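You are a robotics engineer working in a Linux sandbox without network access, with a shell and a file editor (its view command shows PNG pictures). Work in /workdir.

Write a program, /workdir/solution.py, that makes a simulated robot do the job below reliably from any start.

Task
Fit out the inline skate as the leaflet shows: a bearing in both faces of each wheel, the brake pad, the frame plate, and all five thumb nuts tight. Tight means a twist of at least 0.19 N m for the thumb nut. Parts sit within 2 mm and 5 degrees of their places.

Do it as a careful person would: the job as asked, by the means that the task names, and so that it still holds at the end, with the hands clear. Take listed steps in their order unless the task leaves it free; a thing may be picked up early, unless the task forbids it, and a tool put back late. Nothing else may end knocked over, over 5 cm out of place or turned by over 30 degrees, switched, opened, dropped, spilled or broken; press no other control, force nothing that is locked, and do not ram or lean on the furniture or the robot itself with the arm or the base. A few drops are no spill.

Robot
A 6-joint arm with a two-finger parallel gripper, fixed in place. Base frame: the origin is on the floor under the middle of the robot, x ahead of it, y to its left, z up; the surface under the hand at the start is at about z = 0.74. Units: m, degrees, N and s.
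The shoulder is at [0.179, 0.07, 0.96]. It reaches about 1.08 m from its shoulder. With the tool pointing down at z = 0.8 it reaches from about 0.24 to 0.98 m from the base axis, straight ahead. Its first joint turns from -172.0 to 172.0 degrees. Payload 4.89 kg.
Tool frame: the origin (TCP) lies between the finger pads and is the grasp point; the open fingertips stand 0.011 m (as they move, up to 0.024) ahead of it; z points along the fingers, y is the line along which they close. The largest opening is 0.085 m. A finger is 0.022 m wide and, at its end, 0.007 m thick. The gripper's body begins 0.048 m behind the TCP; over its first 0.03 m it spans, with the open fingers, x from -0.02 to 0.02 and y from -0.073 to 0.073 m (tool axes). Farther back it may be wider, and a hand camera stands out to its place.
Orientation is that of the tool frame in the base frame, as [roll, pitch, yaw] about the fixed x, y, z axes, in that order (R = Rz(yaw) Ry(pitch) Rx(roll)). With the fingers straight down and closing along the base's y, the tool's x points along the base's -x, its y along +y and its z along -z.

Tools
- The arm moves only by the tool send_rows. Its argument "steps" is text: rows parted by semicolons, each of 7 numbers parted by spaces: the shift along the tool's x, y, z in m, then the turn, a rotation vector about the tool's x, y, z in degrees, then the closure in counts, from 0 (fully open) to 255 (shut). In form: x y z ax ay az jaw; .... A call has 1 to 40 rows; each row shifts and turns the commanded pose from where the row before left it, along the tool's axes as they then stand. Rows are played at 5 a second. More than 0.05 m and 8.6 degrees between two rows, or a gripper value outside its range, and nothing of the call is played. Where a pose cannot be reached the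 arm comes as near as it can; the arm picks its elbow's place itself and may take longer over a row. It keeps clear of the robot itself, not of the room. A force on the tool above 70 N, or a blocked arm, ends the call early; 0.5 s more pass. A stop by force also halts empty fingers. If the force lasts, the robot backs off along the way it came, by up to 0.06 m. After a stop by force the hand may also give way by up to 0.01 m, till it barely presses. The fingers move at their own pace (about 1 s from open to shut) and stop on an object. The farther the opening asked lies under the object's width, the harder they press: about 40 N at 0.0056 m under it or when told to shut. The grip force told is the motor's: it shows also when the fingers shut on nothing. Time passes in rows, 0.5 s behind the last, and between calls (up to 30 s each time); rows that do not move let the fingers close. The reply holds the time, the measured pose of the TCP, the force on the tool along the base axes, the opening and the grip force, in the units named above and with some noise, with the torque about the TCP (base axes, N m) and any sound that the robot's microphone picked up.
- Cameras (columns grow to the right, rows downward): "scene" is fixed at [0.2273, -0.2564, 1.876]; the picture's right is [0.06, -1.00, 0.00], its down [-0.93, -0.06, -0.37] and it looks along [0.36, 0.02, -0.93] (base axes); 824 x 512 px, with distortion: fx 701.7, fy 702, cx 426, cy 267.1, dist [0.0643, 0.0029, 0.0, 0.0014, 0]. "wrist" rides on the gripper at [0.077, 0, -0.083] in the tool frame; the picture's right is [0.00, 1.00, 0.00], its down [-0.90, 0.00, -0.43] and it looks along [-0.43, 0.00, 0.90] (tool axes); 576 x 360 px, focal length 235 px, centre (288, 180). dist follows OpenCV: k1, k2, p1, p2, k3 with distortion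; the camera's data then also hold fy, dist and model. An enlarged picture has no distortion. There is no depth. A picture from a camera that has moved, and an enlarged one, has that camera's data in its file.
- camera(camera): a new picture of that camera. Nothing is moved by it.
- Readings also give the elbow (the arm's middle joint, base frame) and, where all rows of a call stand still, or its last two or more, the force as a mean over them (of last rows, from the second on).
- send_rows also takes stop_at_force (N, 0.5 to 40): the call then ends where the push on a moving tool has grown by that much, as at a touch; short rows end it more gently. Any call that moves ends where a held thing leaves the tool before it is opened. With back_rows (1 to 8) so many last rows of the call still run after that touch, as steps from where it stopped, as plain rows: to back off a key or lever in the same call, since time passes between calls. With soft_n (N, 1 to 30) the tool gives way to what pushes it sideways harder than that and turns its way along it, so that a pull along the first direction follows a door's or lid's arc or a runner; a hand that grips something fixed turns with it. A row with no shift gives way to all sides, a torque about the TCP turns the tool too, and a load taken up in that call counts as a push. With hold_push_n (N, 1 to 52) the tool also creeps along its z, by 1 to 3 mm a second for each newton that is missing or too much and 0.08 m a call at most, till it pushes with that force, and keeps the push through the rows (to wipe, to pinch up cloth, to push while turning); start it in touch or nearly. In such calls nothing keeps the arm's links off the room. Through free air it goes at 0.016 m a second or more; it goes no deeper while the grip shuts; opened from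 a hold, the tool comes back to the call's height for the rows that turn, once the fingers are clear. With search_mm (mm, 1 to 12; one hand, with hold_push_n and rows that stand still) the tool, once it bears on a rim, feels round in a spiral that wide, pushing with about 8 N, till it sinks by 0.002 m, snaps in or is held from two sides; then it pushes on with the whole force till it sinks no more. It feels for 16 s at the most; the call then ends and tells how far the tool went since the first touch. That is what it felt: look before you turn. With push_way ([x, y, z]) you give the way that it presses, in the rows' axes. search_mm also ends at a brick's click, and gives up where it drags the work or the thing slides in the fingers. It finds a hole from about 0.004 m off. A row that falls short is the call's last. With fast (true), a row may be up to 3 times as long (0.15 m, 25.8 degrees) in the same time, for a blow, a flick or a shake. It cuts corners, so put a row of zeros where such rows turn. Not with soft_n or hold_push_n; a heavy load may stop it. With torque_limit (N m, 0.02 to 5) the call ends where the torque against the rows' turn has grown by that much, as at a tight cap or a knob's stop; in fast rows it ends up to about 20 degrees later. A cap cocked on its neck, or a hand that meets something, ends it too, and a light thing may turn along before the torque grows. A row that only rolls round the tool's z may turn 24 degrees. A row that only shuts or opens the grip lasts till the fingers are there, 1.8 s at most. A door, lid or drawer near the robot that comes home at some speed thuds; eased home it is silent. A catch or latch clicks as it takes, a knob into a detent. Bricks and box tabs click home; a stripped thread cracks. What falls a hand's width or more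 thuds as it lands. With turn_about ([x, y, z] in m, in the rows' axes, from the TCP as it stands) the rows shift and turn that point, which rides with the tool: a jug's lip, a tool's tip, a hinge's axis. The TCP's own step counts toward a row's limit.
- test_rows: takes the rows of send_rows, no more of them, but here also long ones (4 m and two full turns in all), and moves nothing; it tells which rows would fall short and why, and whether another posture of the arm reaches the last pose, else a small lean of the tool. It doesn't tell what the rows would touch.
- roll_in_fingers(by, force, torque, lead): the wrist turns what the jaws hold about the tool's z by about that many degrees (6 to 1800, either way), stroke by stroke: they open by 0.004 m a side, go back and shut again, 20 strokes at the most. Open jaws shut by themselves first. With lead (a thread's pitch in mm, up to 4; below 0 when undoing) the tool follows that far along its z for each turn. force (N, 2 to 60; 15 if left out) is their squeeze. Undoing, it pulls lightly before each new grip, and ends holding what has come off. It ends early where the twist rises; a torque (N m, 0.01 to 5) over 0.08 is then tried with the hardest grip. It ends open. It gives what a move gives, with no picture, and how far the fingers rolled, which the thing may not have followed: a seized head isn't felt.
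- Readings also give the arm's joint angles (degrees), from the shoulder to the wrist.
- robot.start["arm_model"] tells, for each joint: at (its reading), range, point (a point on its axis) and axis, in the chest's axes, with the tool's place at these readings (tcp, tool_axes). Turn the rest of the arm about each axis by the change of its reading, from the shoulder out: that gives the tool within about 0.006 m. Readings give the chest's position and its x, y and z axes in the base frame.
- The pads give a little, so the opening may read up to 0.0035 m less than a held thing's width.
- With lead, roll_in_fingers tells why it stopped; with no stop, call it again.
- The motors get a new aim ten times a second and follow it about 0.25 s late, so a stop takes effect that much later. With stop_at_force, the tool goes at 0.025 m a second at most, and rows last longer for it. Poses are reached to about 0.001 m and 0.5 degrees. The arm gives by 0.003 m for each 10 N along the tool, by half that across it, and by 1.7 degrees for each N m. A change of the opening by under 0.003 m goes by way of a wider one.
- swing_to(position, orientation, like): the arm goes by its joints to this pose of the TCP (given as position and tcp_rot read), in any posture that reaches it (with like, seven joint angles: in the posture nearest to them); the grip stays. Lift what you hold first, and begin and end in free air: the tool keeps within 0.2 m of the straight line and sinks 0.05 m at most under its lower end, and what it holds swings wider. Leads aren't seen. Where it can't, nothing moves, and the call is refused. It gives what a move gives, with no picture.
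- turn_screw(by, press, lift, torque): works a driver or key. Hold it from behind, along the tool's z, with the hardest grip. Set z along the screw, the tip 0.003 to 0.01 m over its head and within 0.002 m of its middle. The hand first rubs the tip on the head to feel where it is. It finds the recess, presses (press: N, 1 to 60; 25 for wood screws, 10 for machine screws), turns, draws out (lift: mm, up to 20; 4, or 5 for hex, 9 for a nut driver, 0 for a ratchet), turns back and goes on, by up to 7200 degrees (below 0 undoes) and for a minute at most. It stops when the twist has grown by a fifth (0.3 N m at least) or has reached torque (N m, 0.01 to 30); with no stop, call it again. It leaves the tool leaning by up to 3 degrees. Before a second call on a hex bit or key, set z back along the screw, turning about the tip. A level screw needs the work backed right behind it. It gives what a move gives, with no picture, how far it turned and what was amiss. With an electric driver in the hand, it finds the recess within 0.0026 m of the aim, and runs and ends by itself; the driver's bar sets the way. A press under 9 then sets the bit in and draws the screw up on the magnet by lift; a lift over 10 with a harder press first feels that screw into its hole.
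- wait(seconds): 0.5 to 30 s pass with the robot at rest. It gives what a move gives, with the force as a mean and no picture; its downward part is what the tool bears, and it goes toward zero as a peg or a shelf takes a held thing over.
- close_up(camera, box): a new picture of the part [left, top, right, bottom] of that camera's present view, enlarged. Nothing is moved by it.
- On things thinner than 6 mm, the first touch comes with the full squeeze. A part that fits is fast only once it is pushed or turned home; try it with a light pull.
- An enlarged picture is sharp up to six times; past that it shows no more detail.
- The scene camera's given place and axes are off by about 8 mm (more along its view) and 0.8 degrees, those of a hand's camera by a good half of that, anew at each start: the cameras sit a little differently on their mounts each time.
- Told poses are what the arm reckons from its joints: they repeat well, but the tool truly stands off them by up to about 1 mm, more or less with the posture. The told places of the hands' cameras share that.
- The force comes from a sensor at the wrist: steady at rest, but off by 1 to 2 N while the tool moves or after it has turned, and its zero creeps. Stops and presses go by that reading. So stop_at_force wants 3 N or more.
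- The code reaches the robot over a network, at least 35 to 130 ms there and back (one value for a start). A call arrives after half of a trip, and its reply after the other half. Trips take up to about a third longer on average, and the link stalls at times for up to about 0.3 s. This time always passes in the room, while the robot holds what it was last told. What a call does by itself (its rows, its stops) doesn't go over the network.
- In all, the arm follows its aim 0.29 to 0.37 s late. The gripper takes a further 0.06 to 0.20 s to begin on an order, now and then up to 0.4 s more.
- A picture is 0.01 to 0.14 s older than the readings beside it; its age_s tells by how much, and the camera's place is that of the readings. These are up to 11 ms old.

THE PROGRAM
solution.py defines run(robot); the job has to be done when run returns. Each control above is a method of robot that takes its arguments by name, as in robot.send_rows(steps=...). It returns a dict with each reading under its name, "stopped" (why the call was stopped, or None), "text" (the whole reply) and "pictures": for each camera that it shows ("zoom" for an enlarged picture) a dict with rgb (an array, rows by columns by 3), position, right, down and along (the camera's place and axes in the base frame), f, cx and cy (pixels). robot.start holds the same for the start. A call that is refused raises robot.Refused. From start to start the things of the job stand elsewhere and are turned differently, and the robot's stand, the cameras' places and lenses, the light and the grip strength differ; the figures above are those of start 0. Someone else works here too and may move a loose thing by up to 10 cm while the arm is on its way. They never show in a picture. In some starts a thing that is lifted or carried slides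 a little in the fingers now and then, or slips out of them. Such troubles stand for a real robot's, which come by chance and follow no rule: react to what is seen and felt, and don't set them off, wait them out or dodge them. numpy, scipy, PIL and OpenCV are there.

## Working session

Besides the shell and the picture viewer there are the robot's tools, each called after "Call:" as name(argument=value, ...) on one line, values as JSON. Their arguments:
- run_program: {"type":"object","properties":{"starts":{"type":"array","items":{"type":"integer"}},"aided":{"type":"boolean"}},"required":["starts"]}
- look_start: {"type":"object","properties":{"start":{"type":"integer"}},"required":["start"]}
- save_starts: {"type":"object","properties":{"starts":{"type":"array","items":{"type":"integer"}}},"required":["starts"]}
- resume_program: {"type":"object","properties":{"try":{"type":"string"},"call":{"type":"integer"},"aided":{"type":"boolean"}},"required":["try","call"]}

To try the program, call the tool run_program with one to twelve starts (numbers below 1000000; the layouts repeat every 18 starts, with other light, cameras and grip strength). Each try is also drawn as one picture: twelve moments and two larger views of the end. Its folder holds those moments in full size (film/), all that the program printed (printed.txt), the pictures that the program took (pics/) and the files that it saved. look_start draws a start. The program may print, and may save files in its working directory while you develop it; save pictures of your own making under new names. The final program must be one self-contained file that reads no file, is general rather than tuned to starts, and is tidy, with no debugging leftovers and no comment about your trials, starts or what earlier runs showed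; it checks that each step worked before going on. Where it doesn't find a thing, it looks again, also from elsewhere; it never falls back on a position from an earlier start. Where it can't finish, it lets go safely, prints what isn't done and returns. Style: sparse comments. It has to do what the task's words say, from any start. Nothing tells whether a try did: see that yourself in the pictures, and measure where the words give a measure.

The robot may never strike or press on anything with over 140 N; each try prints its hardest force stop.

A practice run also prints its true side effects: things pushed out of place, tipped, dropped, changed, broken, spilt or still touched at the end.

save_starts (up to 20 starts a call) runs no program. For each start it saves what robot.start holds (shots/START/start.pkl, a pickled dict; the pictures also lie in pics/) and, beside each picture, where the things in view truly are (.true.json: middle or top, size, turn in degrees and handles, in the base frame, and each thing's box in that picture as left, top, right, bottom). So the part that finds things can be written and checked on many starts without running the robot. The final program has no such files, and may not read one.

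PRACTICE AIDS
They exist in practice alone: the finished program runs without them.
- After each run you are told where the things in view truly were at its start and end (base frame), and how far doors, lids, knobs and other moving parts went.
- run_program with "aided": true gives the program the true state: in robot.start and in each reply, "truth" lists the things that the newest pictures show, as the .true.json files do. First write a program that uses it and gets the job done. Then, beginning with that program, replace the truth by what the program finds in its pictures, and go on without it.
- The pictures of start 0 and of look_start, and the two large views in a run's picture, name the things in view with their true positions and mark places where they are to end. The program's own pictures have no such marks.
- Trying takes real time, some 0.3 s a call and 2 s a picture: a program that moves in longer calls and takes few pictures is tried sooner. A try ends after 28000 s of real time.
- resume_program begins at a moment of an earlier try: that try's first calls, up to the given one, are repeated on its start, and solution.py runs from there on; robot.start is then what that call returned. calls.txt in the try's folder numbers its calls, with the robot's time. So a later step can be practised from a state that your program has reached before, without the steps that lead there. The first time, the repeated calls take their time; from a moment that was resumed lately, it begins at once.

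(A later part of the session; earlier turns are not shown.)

```bash
cd /workdir && cat src/a_head.py src/b_view.py src/c_arm.py
```

```text
"""Fits out the inline skate: bearings, wheels, brake pad, frame plate and thumb nuts."""
import copy
from dataclasses import dataclass, replace

import cv2
import numpy as np
from scipy import ndimage
from scipy.optimize import least_squares
from scipy.spatial.transform import Rotation

MM = 0.001
UP = np.array([0.0, 0.0, 1.0])

# The robot
FIRST_AXIS = np.array([0.06, 0.0, 0.0])
SHOULDER_HEIGHT = 0.96
WRIST_SIDE, WRIST_LINK, TOOL_LENGTH = 0.129, 0.1, 0.242
EASY_STRETCH, FULL_STRETCH = 0.8, 0.814
MAX_OPENING = 0.0853
FINGER_HALF_WIDTH, FINGER_THICKNESS = 11 * MM, 7 * MM
CAMERA_IN_TOOL = np.array([0.077, 0.0, -0.0825])
CAMERA_AXES = Rotation.from_euler("zy", [90, -25.5], degrees=True).as_matrix()

# The skate's frame: x toward the heel, y toward the boot, z up from the table.
TABLE = 0.74
STUDS = np.array([[-121.5, 0, 0], [-59.5, 0, 0], [2.5, 0, 0], [64.5, 0, 0], [121.5, 8, 0]]) * MM
BOARD_TOP, PEG_TOP, REST_TOP = np.array([12, 17, 12]) * MM
FRAME_TOP, COLLAR_TOP, WHEEL_TOP, PLATE_TOP, STUD_TIP = np.array([46, 47, 69, 75, 87.5]) * MM
LEVELS = (0, BOARD_TOP, PEG_TOP, FRAME_TOP, WHEEL_TOP, PLATE_TOP)
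PLATE_LENGTH, PLATE_WIDTH, PLATE_THICKNESS, PLATE_MIDDLE = np.array([272, 50, 6, 11]) * MM
LEAFLET_FOOT, LEAFLET_SLOPE, LEAFLET_WIDTH, LEAFLET_HEIGHT = 0.197, 0.5, 0.42, 0.275
TABLE_CORNERS = np.array([[-0.555, -0.147], [0.545, 0.385]])
FIXTURES = np.array([                           # lowest corner, highest corner
    [(-167, -35, 0), (155, 192, 12)],           # board
    [(-136, -14, 0), (136, 37, 46)],            # frame
    [(-152, 37, 0), (120, 85, 103)],            # sole and toe
    [(-95, 37, 0), (120, 155, 103)],            # instep
    [(-20, 100, 0), (122, 208, 108)],           # shaft
    [(-2000, 385, 0), (2000, 900, 900)],        # partition
    [(-2000, 100, 0), (-590, 900, 250)],        # the neighbours' benches
    [(580, 100, 0), (2000, 900, 250)]]) * MM
STUD_RADIUS = 4 * MM

LANE_EDGE = -0.046
CARRY_HEIGHTS = (0.045, 0.08, 0.125, 0.2)
SEARCHES = ({}, dict(height=0.34, rows=(-0.06, 0.13), count=7), dict(height=0.42, rows=(0.19, 0.04), count=9))
LEANS = range(-51, 40, 3)
PLATE_ROLL = 25
NUT_LEAD = 1.25
TIGHT_TWIST, AIMED_TWIST = 0.19, 0.28

TABLE_COLOUR = np.array([116, 135, 139])        # pictures are balanced so that the table looks like this
RED = (346, 14)
COLLAR_EDGES = ((5.72 * MM, (1, -1.5, 0)),)
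HOLE_EDGES = ((4.15 * MM, (1, -1, 0)),)


@dataclass(frozen=True)
class Kind:
    """A round part. `edges` are circles on its top face, each with the colour mix that rises outward."""
    name: str
    width: float
    height: float
    hues: tuple
    saturations: tuple  # least saturation of its colour: strict, then looser
    colour_radius: float
    edges: tuple
    profile: tuple      # its outline as heights and radii, in mm
    squeeze: float      # openings asked to grip it, to let it go and to press on it
    release: float
    astride: float
    tips: float         # fingertips above its underside
    offset: float = 0   # its middle along the tool's x
    yaw: float = 0      # turn of the tool at the stud, to clear sole and neighbours

    @property
    def middle(self):
        """Height of the middle of its rim."""
        widest = max(radius for _, radius in self.profile)
        return np.mean([height for height, radius in self.profile if radius == widest]) * MM

    def reach(self, axis, directions):
        """How far the part extends in each direction from the middle of its underside."""
        heights, radii = np.transpose(self.profile) * MM
        along = (np.asarray(directions) @ axis)[..., None]
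        return (heights * along + radii * np.sqrt(np.clip(1 - along ** 2, 0, 1))).max(-1)


BEARING = Kind("bearing", 22 * MM, 7 * MM, (205, 245), (0.42, 0.35), 9 * MM,
               ((6.0 * MM, (-1, 0, 0.7)), (9.1 * MM, (1, 0, -0.7))), ((0, 11), (7, 11)),
               squeeze=19 * MM, release=30 * MM, astride=12 * MM, tips=-3 * MM)
WHEEL = Kind("wheel", 58 * MM, 22 * MM, (62, 105), (0.45,), 29 * MM,
             ((19 * MM, (0, 1, -1)),), ((0, 21), (3, 25.5), (7, 28.3), (11, 29), (15, 28.3), (19, 25.5), (22, 21)),
             squeeze=0, release=62 * MM, astride=24 * MM, tips=6 * MM, offset=-3 * MM, yaw=40)
PAD = Kind("brake pad", 37 * MM, 22 * MM, (12, 35), (0.6,), 18.5 * MM,
           ((4.15 * MM, (1, 0, 0)),), ((0, 17), (3, 18.5), (19, 18.5), (22, 17)),
           squeeze=32 * MM, release=43 * MM, astride=14 * MM, tips=6 * MM, yaw=45)
NUT = Kind("thumb nut", 24.5 * MM, 14 * MM, (36, 66), (0.6, 0.49), 12.3 * MM,
           ((4.4 * MM, (0.5, 0.5, -0.5)), (12.2 * MM, (0, -1, 1))), ((0, 7), (3, 12.2), (14, 12.2)),
           squeeze=21 * MM, release=33 * MM, astride=0, tips=2.5 * MM)
KINDS = (BEARING, WHEEL, PAD, NUT)


@dataclass(frozen=True)
class Seat:
    name: str
    kind: Kind
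    stud: int
    top: float      # height of the part's top when it is home
    floor: float    # height of what lies under the fingertips there


UNDER_PLATE = ([Seat(f"lower bearing {i + 1}", BEARING, i, COLLAR_TOP + BEARING.height, FRAME_TOP) for i in range(4)]
               + [Seat(f"wheel {i + 1}", WHEEL, i, WHEEL_TOP, FRAME_TOP) for i in range(4)]
               + [Seat(f"upper bearing {i + 1}", BEARING, i, WHEEL_TOP, WHEEL_TOP) for i in range(4)]
               + [Seat("brake pad", PAD, 4, WHEEL_TOP, FRAME_TOP)])
OVER_PLATE = [Seat(f"thumb nut {i + 1}", NUT, i, PLATE_TOP + NUT.height + MM, PLATE_TOP) for i in range(5)]


class Trouble(Exception):
    """A step that could not be completed."""


class Slipped(Trouble):
    """The part has left the fingers."""


class OutOfReach(Trouble):
    """No pose both reaches the place and keeps clear of the room."""


def turn(axes, degrees):
    return Rotation.from_euler(axes, degrees, degrees=True).as_matrix()


def heading(degrees):
    angle = np.radians(degrees)
    return np.stack([np.cos(angle), np.sin(angle), np.zeros_like(angle)], -1)


def angle_of(vector):
    return float(np.degrees(np.arctan2(vector[1], vector[0])))


def wrap(degrees):
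    return (degrees + 180) % 360 - 180


def at_height(point, z):
    return np.array([point[0], point[1], z])


def flat_distance(a, b):
    return np.linalg.norm((np.asarray(a) - b)[..., :2], axis=-1)


def down(yaw, lean=0.0):
    """Tool pointing down, the camera looking toward `yaw`; `lean` tips the fingers that way."""
    return turn("z", 180 + yaw) @ turn("x", 180) @ turn("y", -lean)


@dataclass
class Frame:
    origin: np.ndarray
    axes: np.ndarray

    @property
    def yaw(self):
        return angle_of(self.axes[:, 0])

    @property
    def tilt(self):
        return float(np.degrees(np.arccos(np.clip(self.axes[2, 2], -1, 1))))

    def to_base(self, local):
        return self.origin + np.asarray(local) @ self.axes.T

    def to_local(self, points):
        return (np.asarray(points) - self.origin) @ self.axes

    def shifted(self, shift):
        return Frame(self.origin + shift, self.axes)

    def inverse(self):
        return Frame(-self.origin @ self.axes, self.axes.T)

    def __matmul__(self, inner):
        return Frame(self.to_base(inner.origin), self.axes @ inner.axes)

    def degrees_from(self, other):
        return float(np.degrees(Rotation.from_matrix(self.axes.T @ other.axes).magnitude()))


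def fit_level_frame(local, points, z):
    """The level frame that lays `local` on `points` in plan, and the largest misfit."""
    a, b = (np.asarray(p)[:, :2] @ [1, 1j] for p in (local, points))
    spin = np.sum((b - b.mean()) * np.conj(a - a.mean()))
    spin /= abs(spin)
    shift = b.mean() - spin * a.mean()
    frame = Frame(np.array([shift.real, shift.imag, z]), turn("z", np.degrees(np.angle(spin))))
    return frame, float(abs(spin * a + shift - b).max())
def mounted(mount):
    return Frame(mount[:3], Rotation.from_rotvec(mount[3:]).as_matrix())


class View:
    """A wrist picture with its camera. `mount` corrects the told place and axes, `gains` the colours."""

    def __init__(self, picture, mount, gains=1):
        self.rgb = np.asarray(picture["rgb"] * gains, np.float32)
        u, _, v = np.linalg.svd(np.stack([picture[k] for k in ("right", "down", "along")], 1))
        self.told = Frame(np.array(picture["position"], float), u @ v)
        self.f = picture["f"]
        self.middle = np.array([picture["cx"], picture["cy"]])
        self.set_mount(mount)

    def set_camera(self, camera):
        self.origin, self.axes = camera.origin, camera.axes

    def set_mount(self, mount):
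        self.set_camera(self.told @ mounted(mount))

    def within(self, frame):
        """The same picture, with places counted in `frame`."""
        view = copy.copy(self)
        view.set_camera(frame.inverse() @ Frame(self.origin, self.axes))
        return view

    def project(self, points):
        d = (np.asarray(points) - self.origin) @ self.axes
        return self.middle + self.f * d[..., :2] / np.maximum(d[..., 2:], 1e-6)

    def on_plane(self, pixels, z):
        xy = (np.asarray(pixels, float) - self.middle) / self.f
        ray = np.concatenate([xy, np.ones_like(xy[..., :1])], -1) @ self.axes.T
        return self.origin + ray * (z - self.origin[2]) / ray[..., 2:]

    def in_line(self, point, z):
        """The place at height z that is seen in line with `point`."""
        return self.origin + (point - self.origin) * (z - self.origin[2]) / (point[2] - self.origin[2])

    def sample(self, points):
        """Colours at a 2-D array of points, NaN outside the picture."""
        pixels = np.clip(self.project(points), -1e4, 1e4).astype(np.float32)
        return cv2.remap(self.rgb, pixels, None, cv2.INTER_LINEAR,
                         borderMode=cv2.BORDER_CONSTANT, borderValue=(np.nan,) * 4)


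def grid(centre, half, step):
    ticks = np.arange(-round(half / step), round(half / step) + 1) * step
    return centre + ticks[:, None, None] * heading(0) + ticks[None, :, None] * heading(90)


def coloured(rgb, hues, saturation):
    hue, sat, value = np.moveaxis(cv2.cvtColor(np.nan_to_num(rgb) / 255, cv2.COLOR_RGB2HSV), -1, 0)
    return ((hue - hues[0]) % 360 <= (hues[1] - hues[0]) % 360) & (sat > saturation) & (value > 0.08)


def looks_like(rgb, kind, saturation):
    glint = kind is NUT and coloured(rgb, (42, 70), 0.2) & (rgb[..., 0] > 170)
    return coloured(rgb, kind.hues, saturation) | glint


def warm(rgb):
    """Wood, brass, paint and tyres are warm in colour; the bare table is not."""
    return rgb[..., 0] > 1.12 * rgb[..., 2] + 2


def blobs(mask, points):
    labels, _ = ndimage.label(mask)
    return [points[box][labels[box] == i + 1] for i, box in enumerate(ndimage.find_objects(labels))]


def spots(view, kind, centre, half, step):
    """Places round `centre` where the picture shows a patch or ring of the kind's colour and size."""
    points, found = grid(centre, half, step), []
    rgb = view.sample(points)
    for saturation in kind.saturations:
        mask = ndimage.binary_fill_holes(ndimage.binary_closing(looks_like(rgb, kind, saturation), iterations=2))
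        for blob in blobs(ndimage.binary_opening(mask, iterations=1 if kind is WHEEL else 2), points):
            outline = cv2.convexHull(blob[:, :2].astype(np.float32))
            area, (middle, extent) = cv2.contourArea(outline), cv2.minEnclosingCircle(outline)
            radius, spot = np.sqrt(area / np.pi) + step / 2, at_height(middle, centre[2])
            fits = 0.65 < radius / kind.colour_radius < 1.65 and extent < 1.5 * radius
            if fits and len(blob) * step ** 2 > 0.3 * area and all(flat_distance(spot, p) > extent for p in found):
                found.append(spot)
    return found


def red_bars(view, z, half=0.6):
    """Red rectangles of the plate's size at height z, as level frames at their middles."""
    points = grid(view.on_plane(view.middle, z), half, 2 * MM)
    red = ndimage.binary_fill_holes(ndimage.binary_closing(coloured(view.sample(points), RED, 0.45), iterations=2))
    bars = []
    for blob in blobs(ndimage.binary_opening(red, iterations=3), points):
        middle, (length, width), yaw = cv2.minAreaRect(blob[:, :2].astype(np.float32))
        if length < width:
            length, width, yaw = width, length, yaw + 90
        if 0.25 < length < 0.3 and 0.04 < width < 0.065 and len(blob) * (2 * MM) ** 2 > 0.8 * length * width:
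            bars.append(Frame(at_height(middle, z), turn("z", yaw)))
    return bars


def both_ways(bar):
    """The two frames on the row of holes or studs that a red bar may have."""
    return [Frame(bar.origin - PLATE_MIDDLE * axes[:, 1], axes) for axes in (bar.axes, bar.axes @ turn("z", 180))]


def skate_in(view):
    """The skate's frame: a red bar with the black boot along one side."""
    beside = np.stack(np.meshgrid(np.linspace(-0.08, 0.08, 9), np.linspace(0.05, 0.08, 5), [0.0]), -1)[:, :, 0]
    for bar in red_bars(view, TABLE + FRAME_TOP):
        frames = both_ways(bar)
        shades = [np.median(view.sample(frame.to_base(beside))) for frame in frames]
        if np.isfinite(shades).all() and min(shades) < 0.55 * max(shades):
            frame = frames[int(np.argmin(shades))]
            return Frame(at_height(frame.origin, TABLE), frame.axes)
    return None


def edge_offsets(view, channel, points, outward, window):
    """Where `channel` rises most steeply along `outward` from each point, and how steeply."""
    ticks = np.linspace(-window, window, 41)
    values = view.sample(points[:, None] + outward[:, None] * ticks[None, :, None]) @ channel
    slope = np.gradient(ndimage.gaussian_filter1d(values, 2, axis=1, mode="nearest"), axis=1)
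    slope = np.nan_to_num(slope) * np.isfinite(slope).all(1, keepdims=True)
    peak = slope.max(1)
    near = abs(ticks - ticks[slope.argmax(1)][:, None]) < 0.5 * window
    weight = np.clip(slope - 0.5 * peak[:, None], 0, None) * near
    return (weight @ ticks) / (weight.sum(1) + 1e-9), peak


def robust_solve(design, values, used):
    weights = used * 1.0
    for _ in range(8):
        solution = np.linalg.lstsq(design * weights[:, None], values * weights, rcond=None)[0]
        misfit = values - design @ solution
        spread = 1.5 * np.median(abs(misfit[used])) + 1e-6
        weights = used / (1 + (misfit / (2.5 * spread)) ** 2)
    return solution, spread


@dataclass
class Circle:
    centre: np.ndarray
    scale: float    # seen size over true size
    squash: float   # how much longer it looks along the line of sight than across
    spread: float


def fit_circle(view, centre, edges, oval=False, window=1.5 * MM):
    """Refines concentric level circles."""
    centre = np.array(centre, float)
    true_radii = np.array([radius for radius, _ in edges])
    radii, squash = true_radii.copy(), 0.0
    angles = np.arange(0, 360, 5.0)
    outward = heading(angles)
    lengthwise = np.cos(np.radians(angles - angle_of(centre - view.origin))) ** 2 * oval
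    for _ in range(4):
        design, values, used = [], [], []
        for i, (_, channel) in enumerate(edges):
            rim = centre + (radii[i] * (1 + squash * lengthwise))[:, None] * outward
< truncated lines 363-468 >
...          if kind is BEARING:     # only the seal that faces the camera is coloured
                shape = replace(kind, profile=((kind.height / MM * (axis @ (origin - part.origin) > 0), 9.1),))
            gaps.append(normals @ (part.origin - origin) + shape.reach(axis, normals))
        return np.concatenate(gaps) / MM + x[5]

    tilts = [(tilt, way) for tilt in (15, 70, 110, 165)[:4 if kind is NUT else 2] for way in (0, 90, 180, 270)]
    fit = min((least_squares(misfit, [*guess / MM, *tilt, 0], loss="soft_l1", f_scale=0.3, max_nfev=40)
               for tilt in tilts), key=lambda fit: fit.cost)
    part, middle = frame_of(fit.x), fit.x[:3] * MM
    #D log("   solid", kind.name, len(seen), fit.x[:3], "tilt %.0f way %.0f margin %.2f misfit %.2f" % (part.tilt, angle_of(part.axes[:, 2]), fit.x[5], np.percentile(abs(fit.fun), 80)), truth_near(kind.name, middle))
    if np.percentile(abs(fit.fun), 80) > 1.5 or abs(fit.x[5]) > 2.5:
        return None
    axes = part.axes
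    if min(part.tilt, 180 - part.tilt) < 15:
        knob_top = middle + (kind.height - kind.middle) * UP
        axes = turn("x", 180 * (kind is NUT and np.mean([shows_boss(view, knob_top) for view in views]) > 0.5))
    elif part.tilt > 90 and kind is not NUT:
        axes = axes @ turn("x", 180)
    return Frame(middle - kind.middle * axes[:, 2], axes)


def plates_in(view, z):
    """Frames of the top faces of red bars that show the plate's end holes."""
    def holes(frame):
        return min(match_circle(view.within(frame), hole, HOLE_EDGES, 5 * MM)[1] for hole in STUDS[[0, 4]])

    return [frame for frame in (max(both_ways(bar), key=holes) for bar in red_bars(view, z)) if holes(frame) > 2]


def fit_plate(view, guess):
    """The frame of the plate's top face, from the holes seen near those of the frame `guess`."""
    plate = guess
    for shifts in ((-10, -5, 0, 5, 10), (0,)):
        local = view.within(plate)
        seen = [(hole, find_circle(local, [hole + [x * MM, 0, 0] for x in shifts], HOLE_EDGES, 4 * MM))
                for hole in STUDS[1:4]]
        if not all(circle for _, circle in seen):
            return None
        centres = np.array([circle.centre for _, circle in seen])

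        def moved(x):
            return mounted(np.insert(x, 3, 0))

        def misfit(x):
            return (local.on_plane(local.project(moved(x).to_base(STUDS[1:4])), 0) - centres)[:, :2].ravel() / MM

        fit = least_squares(misfit, np.zeros(5), x_scale=1e-3)
        #D log("   plate fit", fit.x[:3] / MM, np.degrees(fit.x[3:]), fit.fun, [round(c.scale, 3) for _, c in seen])
        if abs(fit.fun).max() > 0.6 or abs(fit.x[2]) > 0.02:
            return None
        plate = plate @ moved(fit.x)
    return plate


def bearings_in(views, z):
    """The bearings at height z, and a row for each sighting: view, bearing, distance by its size, pixel."""
    places, seen = [], []
    for i, view in enumerate(views):
        for spot in spots(view, BEARING, at_height(view.origin, z), 0.25, MM):
            circle = fit_circle(view, spot, BEARING.edges)
            if circle and abs(circle.scale - 1) < 0.1:
                near = [j for j, place in enumerate(places) if flat_distance(place, circle.centre) < 0.028]
                if not near:
                    places.append(circle.centre)
                distance = np.linalg.norm(by_size(view, circle) - view.origin)
                seen.append((i, near[0] if near else len(places) - 1, distance, *view.project(circle.centre)))
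    return np.array(places), np.array(seen)


def fit_mount(views, z):
    """The camera's true mounting, from bearings at height z seen from several sides."""
    def misfit(x):
        points = np.zeros((len(seen), 3))
        for i, view in enumerate(views):
            view.set_mount(x[:6])
            points[which_view == i] = view.on_plane(seen[which_view == i, 3:], z)
        distances = np.linalg.norm(points - np.array([view.origin for view in views])[which_view], axis=1)
        return np.c_[points[:, :2] - x[6:].reshape(-1, 2)[which_bearing], 0.4 * (distances - seen[:, 2])].ravel() / MM

    mount = np.zeros(6)
    for loss in ("soft_l1", "cauchy"):
        places, seen = bearings_in(views, z)
        if len(seen) < 20 or len(set(seen[:, 0])) < len(views) - 1:
            return None
        which_view, which_bearing = seen[:, :2].astype(int).T
        x = least_squares(misfit, np.r_[mount, places[:, :2].ravel()], loss=loss, f_scale=0.2, x_scale=1e-3).x
        mount, error = x[:6], np.percentile(abs(misfit(x)), 80)
        #D log("mount", len(seen), len(places), x[:3] / MM, np.degrees(x[3:6]), error, np.median(misfit(x)[2::3]) / 0.4)
    return mount if error < 0.6 else None
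def azimuth(point):
    return angle_of(point - FIRST_AXIS)


def arm_plane(point):
    """The direction in which the arm points when the wrist is over `point`."""
    radius = max(flat_distance(point, FIRST_AXIS), WRIST_SIDE)
    return azimuth(point) - np.degrees(np.arcsin(WRIST_SIDE / radius))


def wrist_joints(pose):
    """The wrist's three joints, from the tool back, and the shoulder."""
    third = pose.to_base([0, 0, -TOOL_LENGTH])
    outward = heading(arm_plane(third))
    lean = np.arctan2(pose.axes[:, 2] @ outward, -pose.axes[2, 2])
    second = third - WRIST_LINK * (np.cos(lean) * outward + np.sin(lean) * UP)
    return third, second, second - WRIST_SIDE * np.cross(UP, outward), at_height(FIRST_AXIS, SHOULDER_HEIGHT)


def stretch(pose):
    """Length that upper arm and forearm must span."""
    _, _, first, shoulder = wrist_joints(pose)
    return float(np.linalg.norm(first - shoulder))


def wrist_roll(pose):
    """Angle of the last joint from the middle of its range."""
    third, second, _, _ = wrist_joints(pose)
    return angle_of((second - third) @ pose.axes)


def within_reach(pose):
    """The pose, drawn toward the robot as far as is needed to reach it."""
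    while stretch(pose) > EASY_STRETCH + 5 * MM and flat_distance(pose.origin, FIRST_AXIS) > 0.3:
        pose = pose.shifted(-3 * MM * heading(azimuth(pose.origin)))
    return pose


def fingertip_length(opening):
    return float(np.interp(opening / MM, [25, 37, 50, 59, 72, 85], [23.2, 22.0, 20.0, 18.4, 15.0, 10.3])) * MM


def finger_balls(pose, opening):
    """The fingers as rows of x, y, z, radius."""
    half, tip = opening / MM / 2, fingertip_length(opening) / MM
    balls = np.array([ball for side in (-1, 1) for ball in (
        (-7, side * (half + 4), tip - 4, 4), (0, side * (half + 4), tip - 4, 4), (7, side * (half + 4), tip - 4, 4),
        (0, side * (half + 4), tip - 22, 11), (0, side * (half + 12), tip - 52, 18))]) * MM
    return np.c_[pose.to_base(balls[:, :3]), balls[:, 3]]


def fingertip_corners(opening):
    """The outer corners of the fingertips, in the tool's frame."""
    return np.array([(x * FINGER_HALF_WIDTH, y * (opening / 2 + FINGER_THICKNESS), fingertip_length(opening))
                     for x in (-1, 1) for y in (-1, 1)])


def body_balls(pose):
    """Gripper body, camera, wrist and forearm as rows of x, y, z, radius."""
    balls = np.array([(0, -53, -60, 20), (0, 53, -60, 20), (0, 0, -100, 38), (0, 0, -140, 40), (0, 0, -190, 42),
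                      (0, 0, -255, 50), (82, 0, -96, 20), (-38, 0, -100, 26)]) * MM
    _, second, first, shoulder = wrist_joints(pose)
    links = [second, (first + second) / 2, first] + [first + t * (shoulder - first) for t in (0.08, 0.16, 0.24, 0.32)]
    return np.r_[np.c_[pose.to_base(balls[:, :3]), balls[:, 3]], np.c_[links, [0.055] * 3 + [0.04] * 4]]


@dataclass
class Hand:
    opening: float
    load: np.ndarray = None     # balls in the tool's frame

    def balls(self, pose):
        fingers = finger_balls(pose, self.opening)
        return fingers if self.load is None else np.r_[fingers, np.c_[pose.to_base(self.load[:, :3]), self.load[:, 3]]]


def poses_between(start, end, step):
    """Even steps from one pose to another, turning the way that the last joint can go."""
    yaw0, yaw1 = (arm_plane(p.origin) + wrap(p.yaw + 180 - arm_plane(p.origin)) for p in (start, end))
    if start.degrees_from(end) < 10:
        yaw1 = yaw0 + wrap(yaw1 - yaw0)
    tilt = turn("z", -yaw0) @ start.axes
    swing = Rotation.from_matrix(tilt.T @ turn("z", -yaw1) @ end.axes).as_rotvec()
    shift, degrees = end.origin - start.origin, abs(yaw1 - yaw0) + np.degrees(np.linalg.norm(swing))
    count = int(max(1, np.ceil(np.linalg.norm(shift) / step), np.ceil(degrees / 8.4)))
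    return [Frame(start.origin + t * shift,
                  turn("z", yaw0 + t * (yaw1 - yaw0)) @ tilt @ Rotation.from_rotvec(t * swing).as_matrix())
            for t in np.arange(1, count + 1) / count]


def viewpoint(target, yaw, height, slant=0.0, lean=0.0):
    """Tool pose whose camera sees `target` from `height` above it, `slant` degrees off the vertical."""
    axes = down(yaw, lean)
    camera = target + height * (UP - np.tan(np.radians(slant)) * heading(yaw))
    return Frame(camera - axes @ CAMERA_IN_TOOL, axes)


class Arm:
    """Moves the tool to poses in the base frame and takes wrist pictures."""

    def __init__(self, robot):
        self.robot = robot
        self.lens = View(robot.start["pictures"]["wrist"], np.zeros(6))
        self.mount, self.gains = np.zeros(6), np.ones(3)
        self.biases = [np.zeros(3)]
        self.jaw = 0
        self.adopt(robot.start)

    def read(self, reply):
        self.reply = reply
        self.pose = Frame(np.array(reply["position"]) - np.mean(self.biases, 0), turn("xyz", reply["tcp_rot"]))
        self.opening = reply["opening"]

    def adopt(self, reply):
        """Takes the measured pose as the one that the next rows start from."""
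        self.read(reply)
        self.aim = self.pose

    def misses(self, pose):
        return float(np.linalg.norm(self.pose.origin - pose.origin)) + self.pose.degrees_from(pose) * MM

    def row(self, shift=(0, 0, 0), spin=(0, 0, 0)):
        return " ".join(f"{v:.6f}" for v in (*shift, *spin)) + f" {self.jaw}"

    def rows_to(self, goal, step):
        rows = []
        for pose in poses_between(self.aim, goal, step):
            change = self.aim.inverse() @ pose
            rows.append(self.row(change.origin, Rotation.from_matrix(change.axes).as_rotvec(degrees=True)))
            self.aim = pose
        return rows

    def play(self, rows, **limits):
        """Plays rows; False if they were cut short."""
        for first in range(0, len(rows), 40):
            self.read(self.robot.send_rows(steps="; ".join(rows[first:first + 40]), **limits))
            #D trace(self, rows, limits)
            if self.reply["stopped"]:
                self.adopt(self.reply)
                return False
        return True

    def move(self, *poses, step=0.045):
        """Free move through the poses; what the tool lacks at the end is made up in the next move."""
        done = self.play([row for pose in poses for row in self.rows_to(pose, step)] + [self.row()] * 3)
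        self.adopt(self.reply)
        return done

    def settle_at(self, pose):
        for _ in range(4):
            self.move(pose, step=0.01)
            if flat_distance(self.pose.origin, pose.origin) < 0.35 * MM and self.pose.degrees_from(pose) < 0.25:
                break

    def feel(self, *poses, force=6, step=4 * MM):
        """Guarded move; True if it met something."""
        return not self.play([row for pose in poses for row in self.rows_to(pose, step)], stop_at_force=force)

    def wipe(self, pose, force):
        """Level move that keeps pressing down."""
        downward = [round(float(v), 4) for v in -self.aim.axes[2]]
        self.play([self.row()] * 3 + self.rows_to(pose, 4 * MM), hold_push_n=force, push_way=downward)
        self.adopt(self.reply)

    def back_off(self, distance):
        self.move(within_reach(self.aim.shifted(-distance * self.aim.axes[:, 2])), step=0.015)

    def set_opening(self, width):
        """Sets the opening for the rows to come."""
        self.jaw = int(np.clip(round(255 * (1 - width / MAX_OPENING)), 0, 255))

    def grip(self, width):
        self.set_opening(width)
        self.play([self.row()] * 3)

    @property
    def asked_opening(self):
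        return MAX_OPENING * (1 - self.jaw / 255)

    def holds(self, width):
        return max(width - 5 * MM, self.asked_opening + MM) < self.opening < width + 2.5 * MM

    def roll(self, degrees):
        """Screws down what stands between the fingers; True once it resists."""
        self.adopt(self.robot.roll_in_fingers(by=degrees, force=15, torque=TIGHT_TWIST, lead=NUT_LEAD))
        #D trace(self, [], "roll")
        self.set_opening(self.opening)
        return "rose to the torque" in self.reply["text"]

    def spin(self, degrees):
        """Turns the downward tool about its own axis; the twist that the wrist then reads."""
        count = int(abs(degrees) // 20) + 1
        self.play([self.row(spin=(0, 0, degrees / count))] * count)
        self.adopt(self.reply)
        return self.reply["moment"][2]

    def tighten(self, enough):
        """Turns the nut between the open fingers in small steps; the twist that it bore at the last one.

        A weak grip slips from flute to flute; once that has happened, `enough` will do.
        The sensor's zero changes with the wrist's angle, so it is first read along the whole stroke.
        """
        opening, marks = self.asked_opening, np.arange(100, -1, -20)
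        self.spin(wrist_roll(self.pose) + 70)
        idle = np.polyfit(marks, [self.spin(-20) for _ in marks], 2)
        self.grip(0)
        #D twists = []
        for angle in range(3, 100, 3):
            loaded = self.spin(3)
            #D twists.append(loaded - np.polyval(idle, angle))
            if loaded - np.polyval(idle, angle) > (AIMED_TWIST if angle < 35 else enough):
                break
        self.grip(opening)
        #D log("TWIST", np.array(twists), "idle", np.polyval(idle, [0, 50, 99]), "here %.2f open %.2f" % (np.polyval(idle, angle), self.reply["moment"][2]))
        return loaded - (self.reply["moment"][2] + self.spin(0)) / 2

    def look(self, target=None, zoom=1.0):
        """Wrist picture, enlarged round `target` if that is given."""
        if target is None:
            view = View(self.robot.camera(camera="wrist")["pictures"]["wrist"], self.mount, self.gains)
        else:
            self.lens.set_camera(self.pose @ Frame(CAMERA_IN_TOOL, CAMERA_AXES) @ mounted(self.mount))
            whole = np.array(self.lens.rgb.shape[1::-1])
            corner = np.clip(self.lens.project(target) - whole / zoom / 2, 0, whole - whole / zoom)
            box = [int(round(v)) for v in (*corner, *(corner + whole / zoom))]
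            view = View(self.robot.close_up(camera="wrist", box=box)["pictures"]["zoom"], self.mount, self.gains)
        self.biases.append(self.reply["position"] + self.pose.axes @ CAMERA_IN_TOOL - view.told.origin)
        return view
```

```bash
cd /workdir && cat src/d_room.py src/x_c.py src/z_debug.py; cat sm.sh
```

```text
class Room:
    """What stands fixed round the skate, and the poses and ways that keep clear of it."""

    def __init__(self, skate):
        self.skate = skate
        self.bare, self.elbow_room = np.zeros((0, 3)), np.zeros(0)
        self.solids = [(*low, *high, 0) for low, high in FIXTURES]     # boxes, widened in plan by a radius
        for stud in STUDS:
            self.add_round(stud, STUD_RADIUS, STUD_TIP)
        self.place_leaflet(-0.42, 0.1)

    def add_round(self, centre, radius, top):
        self.solids.append((*centre, *at_height(centre, top), radius))

    def add_plate(self):
        corner = np.array([PLATE_LENGTH / 2, PLATE_WIDTH / 2, 0])
        self.solids.append((*([0, PLATE_MIDDLE, 0] - corner), *([0, PLATE_MIDDLE, PLATE_TOP] + corner), 0))

    def place_leaflet(self, left, right):
        self.leaflet = left, right
        self.leaflet_slices = [(left, LEAFLET_FOOT + LEAFLET_SLOPE * z, z, right, 0.9, z + 0.011, 0)
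                               for z in np.arange(0, LEAFLET_HEIGHT, 0.011)]

    @property
    def table(self):
        return self.skate.origin[2]

    @property
    def facing(self):
        return self.skate.yaw + 90

    def table_colour(self, view):
        points = grid(self.skate.origin, 0.6, 0.01)
        open_table = self.on_table(points) & (self.distance(points.reshape(-1, 3)).reshape(points.shape[:2]) > 0.03)
        rgb = view.sample(points)[open_table]
        shade = np.nan_to_num(rgb.mean(1))
        return np.median(rgb[shade > 0.5 * np.percentile(shade[shade > 0], 75)], 0)

    def measure_leaflet(self, view):
        """Finds the white leaflet's side edges against the blue partition."""
        x, z = np.meshgrid(np.arange(-0.5, 0.2, 2 * MM), np.linspace(0.17, 0.25, 9))
        rgb = view.sample(self.skate.to_base(np.stack([x, LEAFLET_FOOT + LEAFLET_SLOPE * z, z], -1)))
        warmth = np.nan_to_num(np.median(rgb[..., 0] / (rgb[..., 2] + 1), 0))
        white = warmth > np.mean(np.percentile(warmth, [15, 70]))
        left = x[0, np.convolve(white, np.ones(round(LEAFLET_WIDTH / (2 * MM))), "valid").argmax()]
        self.place_leaflet(left - 4 * MM, left + LEAFLET_WIDTH + 4 * MM)
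        #D log("leaflet", self.leaflet, white.sum() * 2, np.percentile(warmth, [15, 70]))

    def measure_bare_table(self, views):
        """Notes where within easy reach there is room to put something down."""
        step = 0.01
        points = grid(self.skate.origin, 0.6, step)
        rgb = np.array([view.sample(points) for view in views])
        shade = rgb.mean(-1)
        bare = (~warm(rgb) & (shade > 0.5 * np.nanmedian(shade))).sum(0) > 0.5 * np.isfinite(shade).sum(0)
        bare &= self.on_table(points) & (self.distance(points.reshape(-1, 3)).reshape(bare.shape) > 0.01)
        handy = bare & (flat_distance(points, FIRST_AXIS) < 0.87)
        self.bare, self.elbow_room = points[handy], ndimage.distance_transform_edt(bare)[handy] * step

    def on_table(self, points):
        local = self.skate.to_local(points)[..., :2]
        return ((local > TABLE_CORNERS[0]) & (local < TABLE_CORNERS[1])).all(-1)

    def may_be_loose(self, view, spot):
        """False for what is seen off the table, printed on the leaflet or sitting on a stud."""
        view, (x, y, z) = view.within(self.skate), self.skate.to_local(spot)
        sight = view.origin + np.linspace(0, 1, 200)[:, None] * ([x, y, z] - view.origin)
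        behind = sight[sight[:, 1] > LEAFLET_FOOT + LEAFLET_SLOPE * sight[:, 2] - 0.01]
        printed = len(behind) and self.leaflet[0] - 0.01 < behind[0, 0] < self.leaflet[1] + 0.01
        over_frame = sight[(sight[:, 2] > FRAME_TOP) & (sight[:, 2] < STUD_TIP + 0.01)]
        on_stud = (flat_distance(over_frame[:, None], STUDS) < 0.012).any()
        return self.on_table(spot) and not printed and not on_stud

    def distance(self, points):
        solids = np.array(self.solids + self.leaflet_slices)
        local = self.skate.to_local(points)[:, None]
        outside = np.maximum(solids[:, :3] - local, local - solids[:, 3:6])
        beside = np.linalg.norm(np.maximum(outside[..., :2], 0), axis=-1) + np.minimum(outside[..., :2].max(-1), 0)
        gaps = np.stack([beside - solids[:, 6], outside[..., 2]], -1)
        return (np.linalg.norm(np.maximum(gaps, 0), axis=-1) + np.minimum(gaps.max(-1), 0)).min(1)

    def clearance(self, pose, hand):
        """Least gap between the room and the arm, the hand or its load."""
        body = body_balls(pose)
        balls = np.r_[hand.balls(pose), body]
        return min((self.distance(balls[:, :3]) - balls[:, 3]).min(),
                   (body[:, 2] - body[:, 3]).min() - self.table - WHEEL.height)

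    def clutter_gap(self, pose, hand, clutter):
        """Least gap to `clutter`, which marks in plan where things as tall as a wheel lie."""
        if not len(clutter):
            return np.inf
        balls = hand.balls(pose)
        above = np.maximum(balls[:, 2] - self.table - WHEEL.height, 0)
        return (np.hypot(flat_distance(balls[:, None, :3], clutter).min(1), above) - balls[:, 3]).min()

    def best(self, options, pose_of, cost_of, hand, clutter=(), enough=0.012):
        """The option whose pose is reached with ease and leaves most room; costs count as lost room."""
        choice, worth = None, -np.inf
        for cost, option in sorted(((cost_of(*option), option) for option in options), key=lambda entry: entry[0]):
            if enough - cost <= worth:
                break
            pose = pose_of(*option)
            span = stretch(pose)
            if span > FULL_STRETCH or abs(wrist_roll(pose)) > 165:
                continue
            clear = self.clearance(pose, hand)
            room = min(clear, self.clutter_gap(pose, hand, clutter), enough)
            value = room - cost - 1.5 * max(span - EASY_STRETCH, 0)
            if clear > -2.5 * MM and value > worth:
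                choice, worth = option, value
        if choice is None:
            #D log("NOTE out of reach")
            raise OutOfReach("it is out of reach")
        #D log("   best", np.array([o for o in choice if np.ndim(o) == 0]), "worth %.1f clear %.1f stretch %.3f roll %.0f" % (worth / MM, min(self.clearance(pose_of(*choice), hand), self.clutter_gap(pose_of(*choice), hand, clutter)) / MM, stretch(pose_of(*choice)), wrist_roll(pose_of(*choice))))
        return choice

    def vantage(self, target, height, yaw, least_slant=6):
        """A pose that looks at `target` as steeply as reach and room allow."""
        def pose_of(swing, slant, rise):
            return viewpoint(target, yaw + swing, height + rise, slant, max(slant - 12, 0))

        def cost_of(swing, slant, rise):
            return (0.2 * slant + 0.03 * abs(swing)) * MM + 0.08 * rise

        options = [(swing, slant, rise) for swing in range(-60, 61, 20) for slant in range(least_slant, 55, 4)
                   for rise in (0, 0.05, 0.12)]
        return pose_of(*self.best(options, pose_of, cost_of, Hand(MAX_OPENING), enough=0.025))

    def in_clear(self, pose):
        """The pose, raised and drawn to the front as far as is needed to keep clear."""
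        while self.clearance(within_reach(pose), Hand(0.06)) < 0.02 and pose.origin[2] < self.table + 0.5:
            pose = pose.shifted(0.01 * (UP - self.skate.axes[:, 1]))
        return within_reach(pose)

    def raised(self, pose, hand, height):
        balls = hand.balls(pose)
        return within_reach(pose.shifted(max(self.table + height - (balls[:, 2] - balls[:, 3]).min(), 0) * UP))

    def in_lane(self, pose, hand):
        """The pose, drawn to the strip of table in front of the skate."""
        balls = hand.balls(pose)
        low = balls[balls[:, 2] < balls[:, 2].min() + 0.03]
        farthest = (self.skate.to_local(low[:, :3])[:, 1] + low[:, 3]).max()
        beyond = min(farthest, self.skate.to_local(pose.origin)[1] + 0.03)
        return within_reach(pose.shifted(-max(beyond - LANE_EDGE, 0) * self.skate.axes[:, 1]))

    def route(self, start, goal, hand):
        """Poses that lead to `goal`, and the least gap on the way.

        Loads go low along the table's front, where a part that slips out falls least and is easy to get.
        """
        ends = [(end.origin, self.clearance(end, hand)) for end in (start, goal)]
        tried = []
        for route in self.routes(start, goal, hand):
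            poses = [pose for a, b in zip([start] + route, route) for pose in poses_between(a, b, 0.015)]
            if max(map(stretch, poses)) > max(stretch(start), stretch(goal), EASY_STRETCH + 5 * MM) + MM:
                route = poses = [*map(within_reach, poses), goal]
            gaps = np.array([self.clearance(pose, hand) for pose in poses])
            wanted = [min(0.014, *(gap + 0.2 * np.linalg.norm(pose.origin - end) for end, gap in ends))
                      for pose in poses]
            tried.append(((wanted - gaps).max(), route, gaps.min()))
            if tried[-1][0] < 2 * MM:
                break
        #D len(tried) > 1 and log("   route", len(tried), "short %.1f gap %.1f" % (min(t[0] for t in tried) / MM, min(tried, key=lambda t: t[0])[2] / MM), "load" if hand.load is not None else "")
        return min(tried, key=lambda entry: entry[0])[1:]

    def routes(self, start, goal, hand):
        empty = hand.load is None
        if empty:
            yield [goal]
        for retreat in (0, 0.07, 0.14):
            leave, arrive = (within_reach(end.shifted(-retreat * (end.tilt < 170) * end.axes[:, 2]))
                             for end in (start, goal))
            for height in CARRY_HEIGHTS:
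                first, last = self.raised(leave, hand, height), self.raised(arrive, hand, height)
                near = flat_distance(first.origin, last.origin) < 0.2 and abs(first.origin[2] - last.origin[2]) < 0.03
                if empty or near:
                    yield [leave, first, last, arrive, goal]
                into, before = self.in_lane(first, hand), self.in_lane(last, hand)
                below = self.raised(Frame(at_height(before.origin, self.table), before.axes), hand, height)
                yield [leave, first, into, before if empty else below, before, last, arrive, goal]
_whole = run
def nut_test(robot):
    robot.start = dict(robot.start, pictures=robot.camera(camera="wrist")["pictures"])
    job = Job(robot); a = job.arm; a.set_opening(0.037)
    axes = turn("z", -90)
    room = job.room = Room(Frame(at_height(a.pose.origin - axes @ STUDS[4], 0.7403), axes))
    room.add_plate()
    for seat in OVER_PLATE: room.add_round(STUDS[seat.stud], NUT.width / 2, seat.top)
    a.tighten(0.24); a.back_off(0.03)
    def state(which):
        a.set_opening(MAX_OPENING)
        for i in which:
            target = room.skate.to_base(STUDS[i] + (PLATE_TOP + 0.003) * UP)
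            job.travel(viewpoint(target, room.facing, 0.012, 86, 48))
            a.look(target, 6)
        job.travel(Frame(room.skate.to_base([0, 0.02, 0.28]), down(room.facing)))
        a.look()
        log("STATE", sorted((t["name"][:5], t["centre"][1], t["yaw"], t["tilt"], t["foot_top_z"]) for t in STATE["truth"] if t["name"][:5] in ("thumb", "outer")))
    state(range(5))
    for n in range(3):
        for seat in OVER_PLATE:
            log("===== pass", n, seat.name)
            if job.tighten(seat) > 1:
                state(range(5))
    state(range(5))
def run(robot):
    if robot.start["time_s"] > 1:
        return nut_test(robot)
    Job.screw_down = lambda self, seat: self.feel_top(STUDS[seat.stud], seat.top, 0, 5) > 3 * MM
    Job.check_nuts = lambda self: None
    _whole(robot)


import pickle, builtins, sys, traceback, time
T0 = time.time()
np.set_printoptions(precision=2, suppress=True, linewidth=220)
_log = open('log.txt', 'w')
SHOTS = []
STATE = {}
def log(*x):
    builtins.print(*[round(v, 3) if isinstance(v, float) else v for v in x], file=_log); _log.flush()
def print(*x):
    builtins.print(*x); log('PRINT', *x)
def extra(reply):
    skip = ('time_s','position','tcp_rot','wrist_force','moment','opening','gripper_force','joint angles','elbow','chest position','chest axes',"joints allow a turn about the tool's z of", 'mean force', 'truth')
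    return [l.replace("the commanded pose now lies on the row's line, as far along as the tool got", '').replace('the force on the tool changed by as much as was asked', 'force')[:170] for l in reply['text'].split('\n') if l.split(':')[0] not in skip and l.strip()]
def caller():
    return '/'.join(f.name for f in traceback.extract_stack()[::-1] if f.filename == caller.__code__.co_filename and f.name not in ('trace', 'caller', 'play', 'look', '_look', 'run', 'move', 'feel', 'arrive', '_run'))[:46]
def trace(arm, rows, limits):
    r = arm.reply
    log('      ', STATE['calls'], r['time_s'], 'w%d' % (time.time() - T0), caller(), len(rows), limits or '', np.array(r['position']) * 1000, 'yaw %.0f' % wrap(arm.pose.yaw + 180), 'lag %.1f' % (arm.misses(arm.aim) * 1000), 'F', r['wrist_force'], 'op', r['opening'], r['gripper_force'], extra(r) or '')
_plain_look = Arm.look
def _look(self, target=None, zoom=1.0):
    v = _plain_look(self, target, zoom)
    SHOTS.append(dict(tag=caller(), call=STATE['calls'], p=self.pose.origin, R=self.pose.axes, target=target, mount=self.mount, gains=self.gains, opening=self.opening, told=v.told.origin))
    return v
Arm.look = _look
def truth_near(name, place):
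    T = [t for t in STATE.get('truth', []) if name in t['name'] and 'board' not in t['name']]
    if not T: return ''
    t = min(T, key=lambda t: flat_distance(t['centre'], place))
    return t['centre'], t['yaw'], t.get('tilt'), t['foot_top_z']
class Counting:
    def __init__(s, robot): s.r = robot; s.start = robot.start; s.Refused = robot.Refused; STATE['calls'] = 0
    def __getattr__(s, name):
        def call(**k):
            reply = getattr(s.r, name)(**k); STATE['calls'] += 1
            if 'truth' in reply: STATE['truth'] = reply['truth']
            return reply
        return call
_run = run
def run(robot):
    try: _run(Counting(robot))
    except Exception: log(traceback.format_exc()); raise
    finally: pickle.dump(SHOTS, open('shots.pkl', 'wb'))
#!/bin/bash
# sm.sh RUN : notable events
./lg.sh $1 | awk '
/^=====/ {cur=$0; shown=0; next}
function show(s){ if(!shown){print cur; shown=1}; print substr(s,1,210) }
/SLIPPED|strays|None|set down|PRINT|Traceback|Error|left the tool|passed its limit|blocked|turn over|drag|NOTE|TWIST|solid/ {show($0); next}
/^(table|mount|skate|loose|bare|leaflet)/ {if ($1!="loose" && $1!="leaflet") print substr($0,1,150); next}
/ best / { for(i=1;i<=NF;i++) if($i=="clear" && $(i+1)<8) show($0); next}
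/on stud / { for(i=1;i<=NF;i++) if($i=="depth" && ($(i+1)<2.8 || $(i-1)!=0 || $(i-2)!=0)) show($0); next}
/plate on studs/ {show($0); next}
/feel top/ { r=$NF; if((r>1.0 && r<6.5) || r<-0.8 || r>9) show($0); next}
'
```

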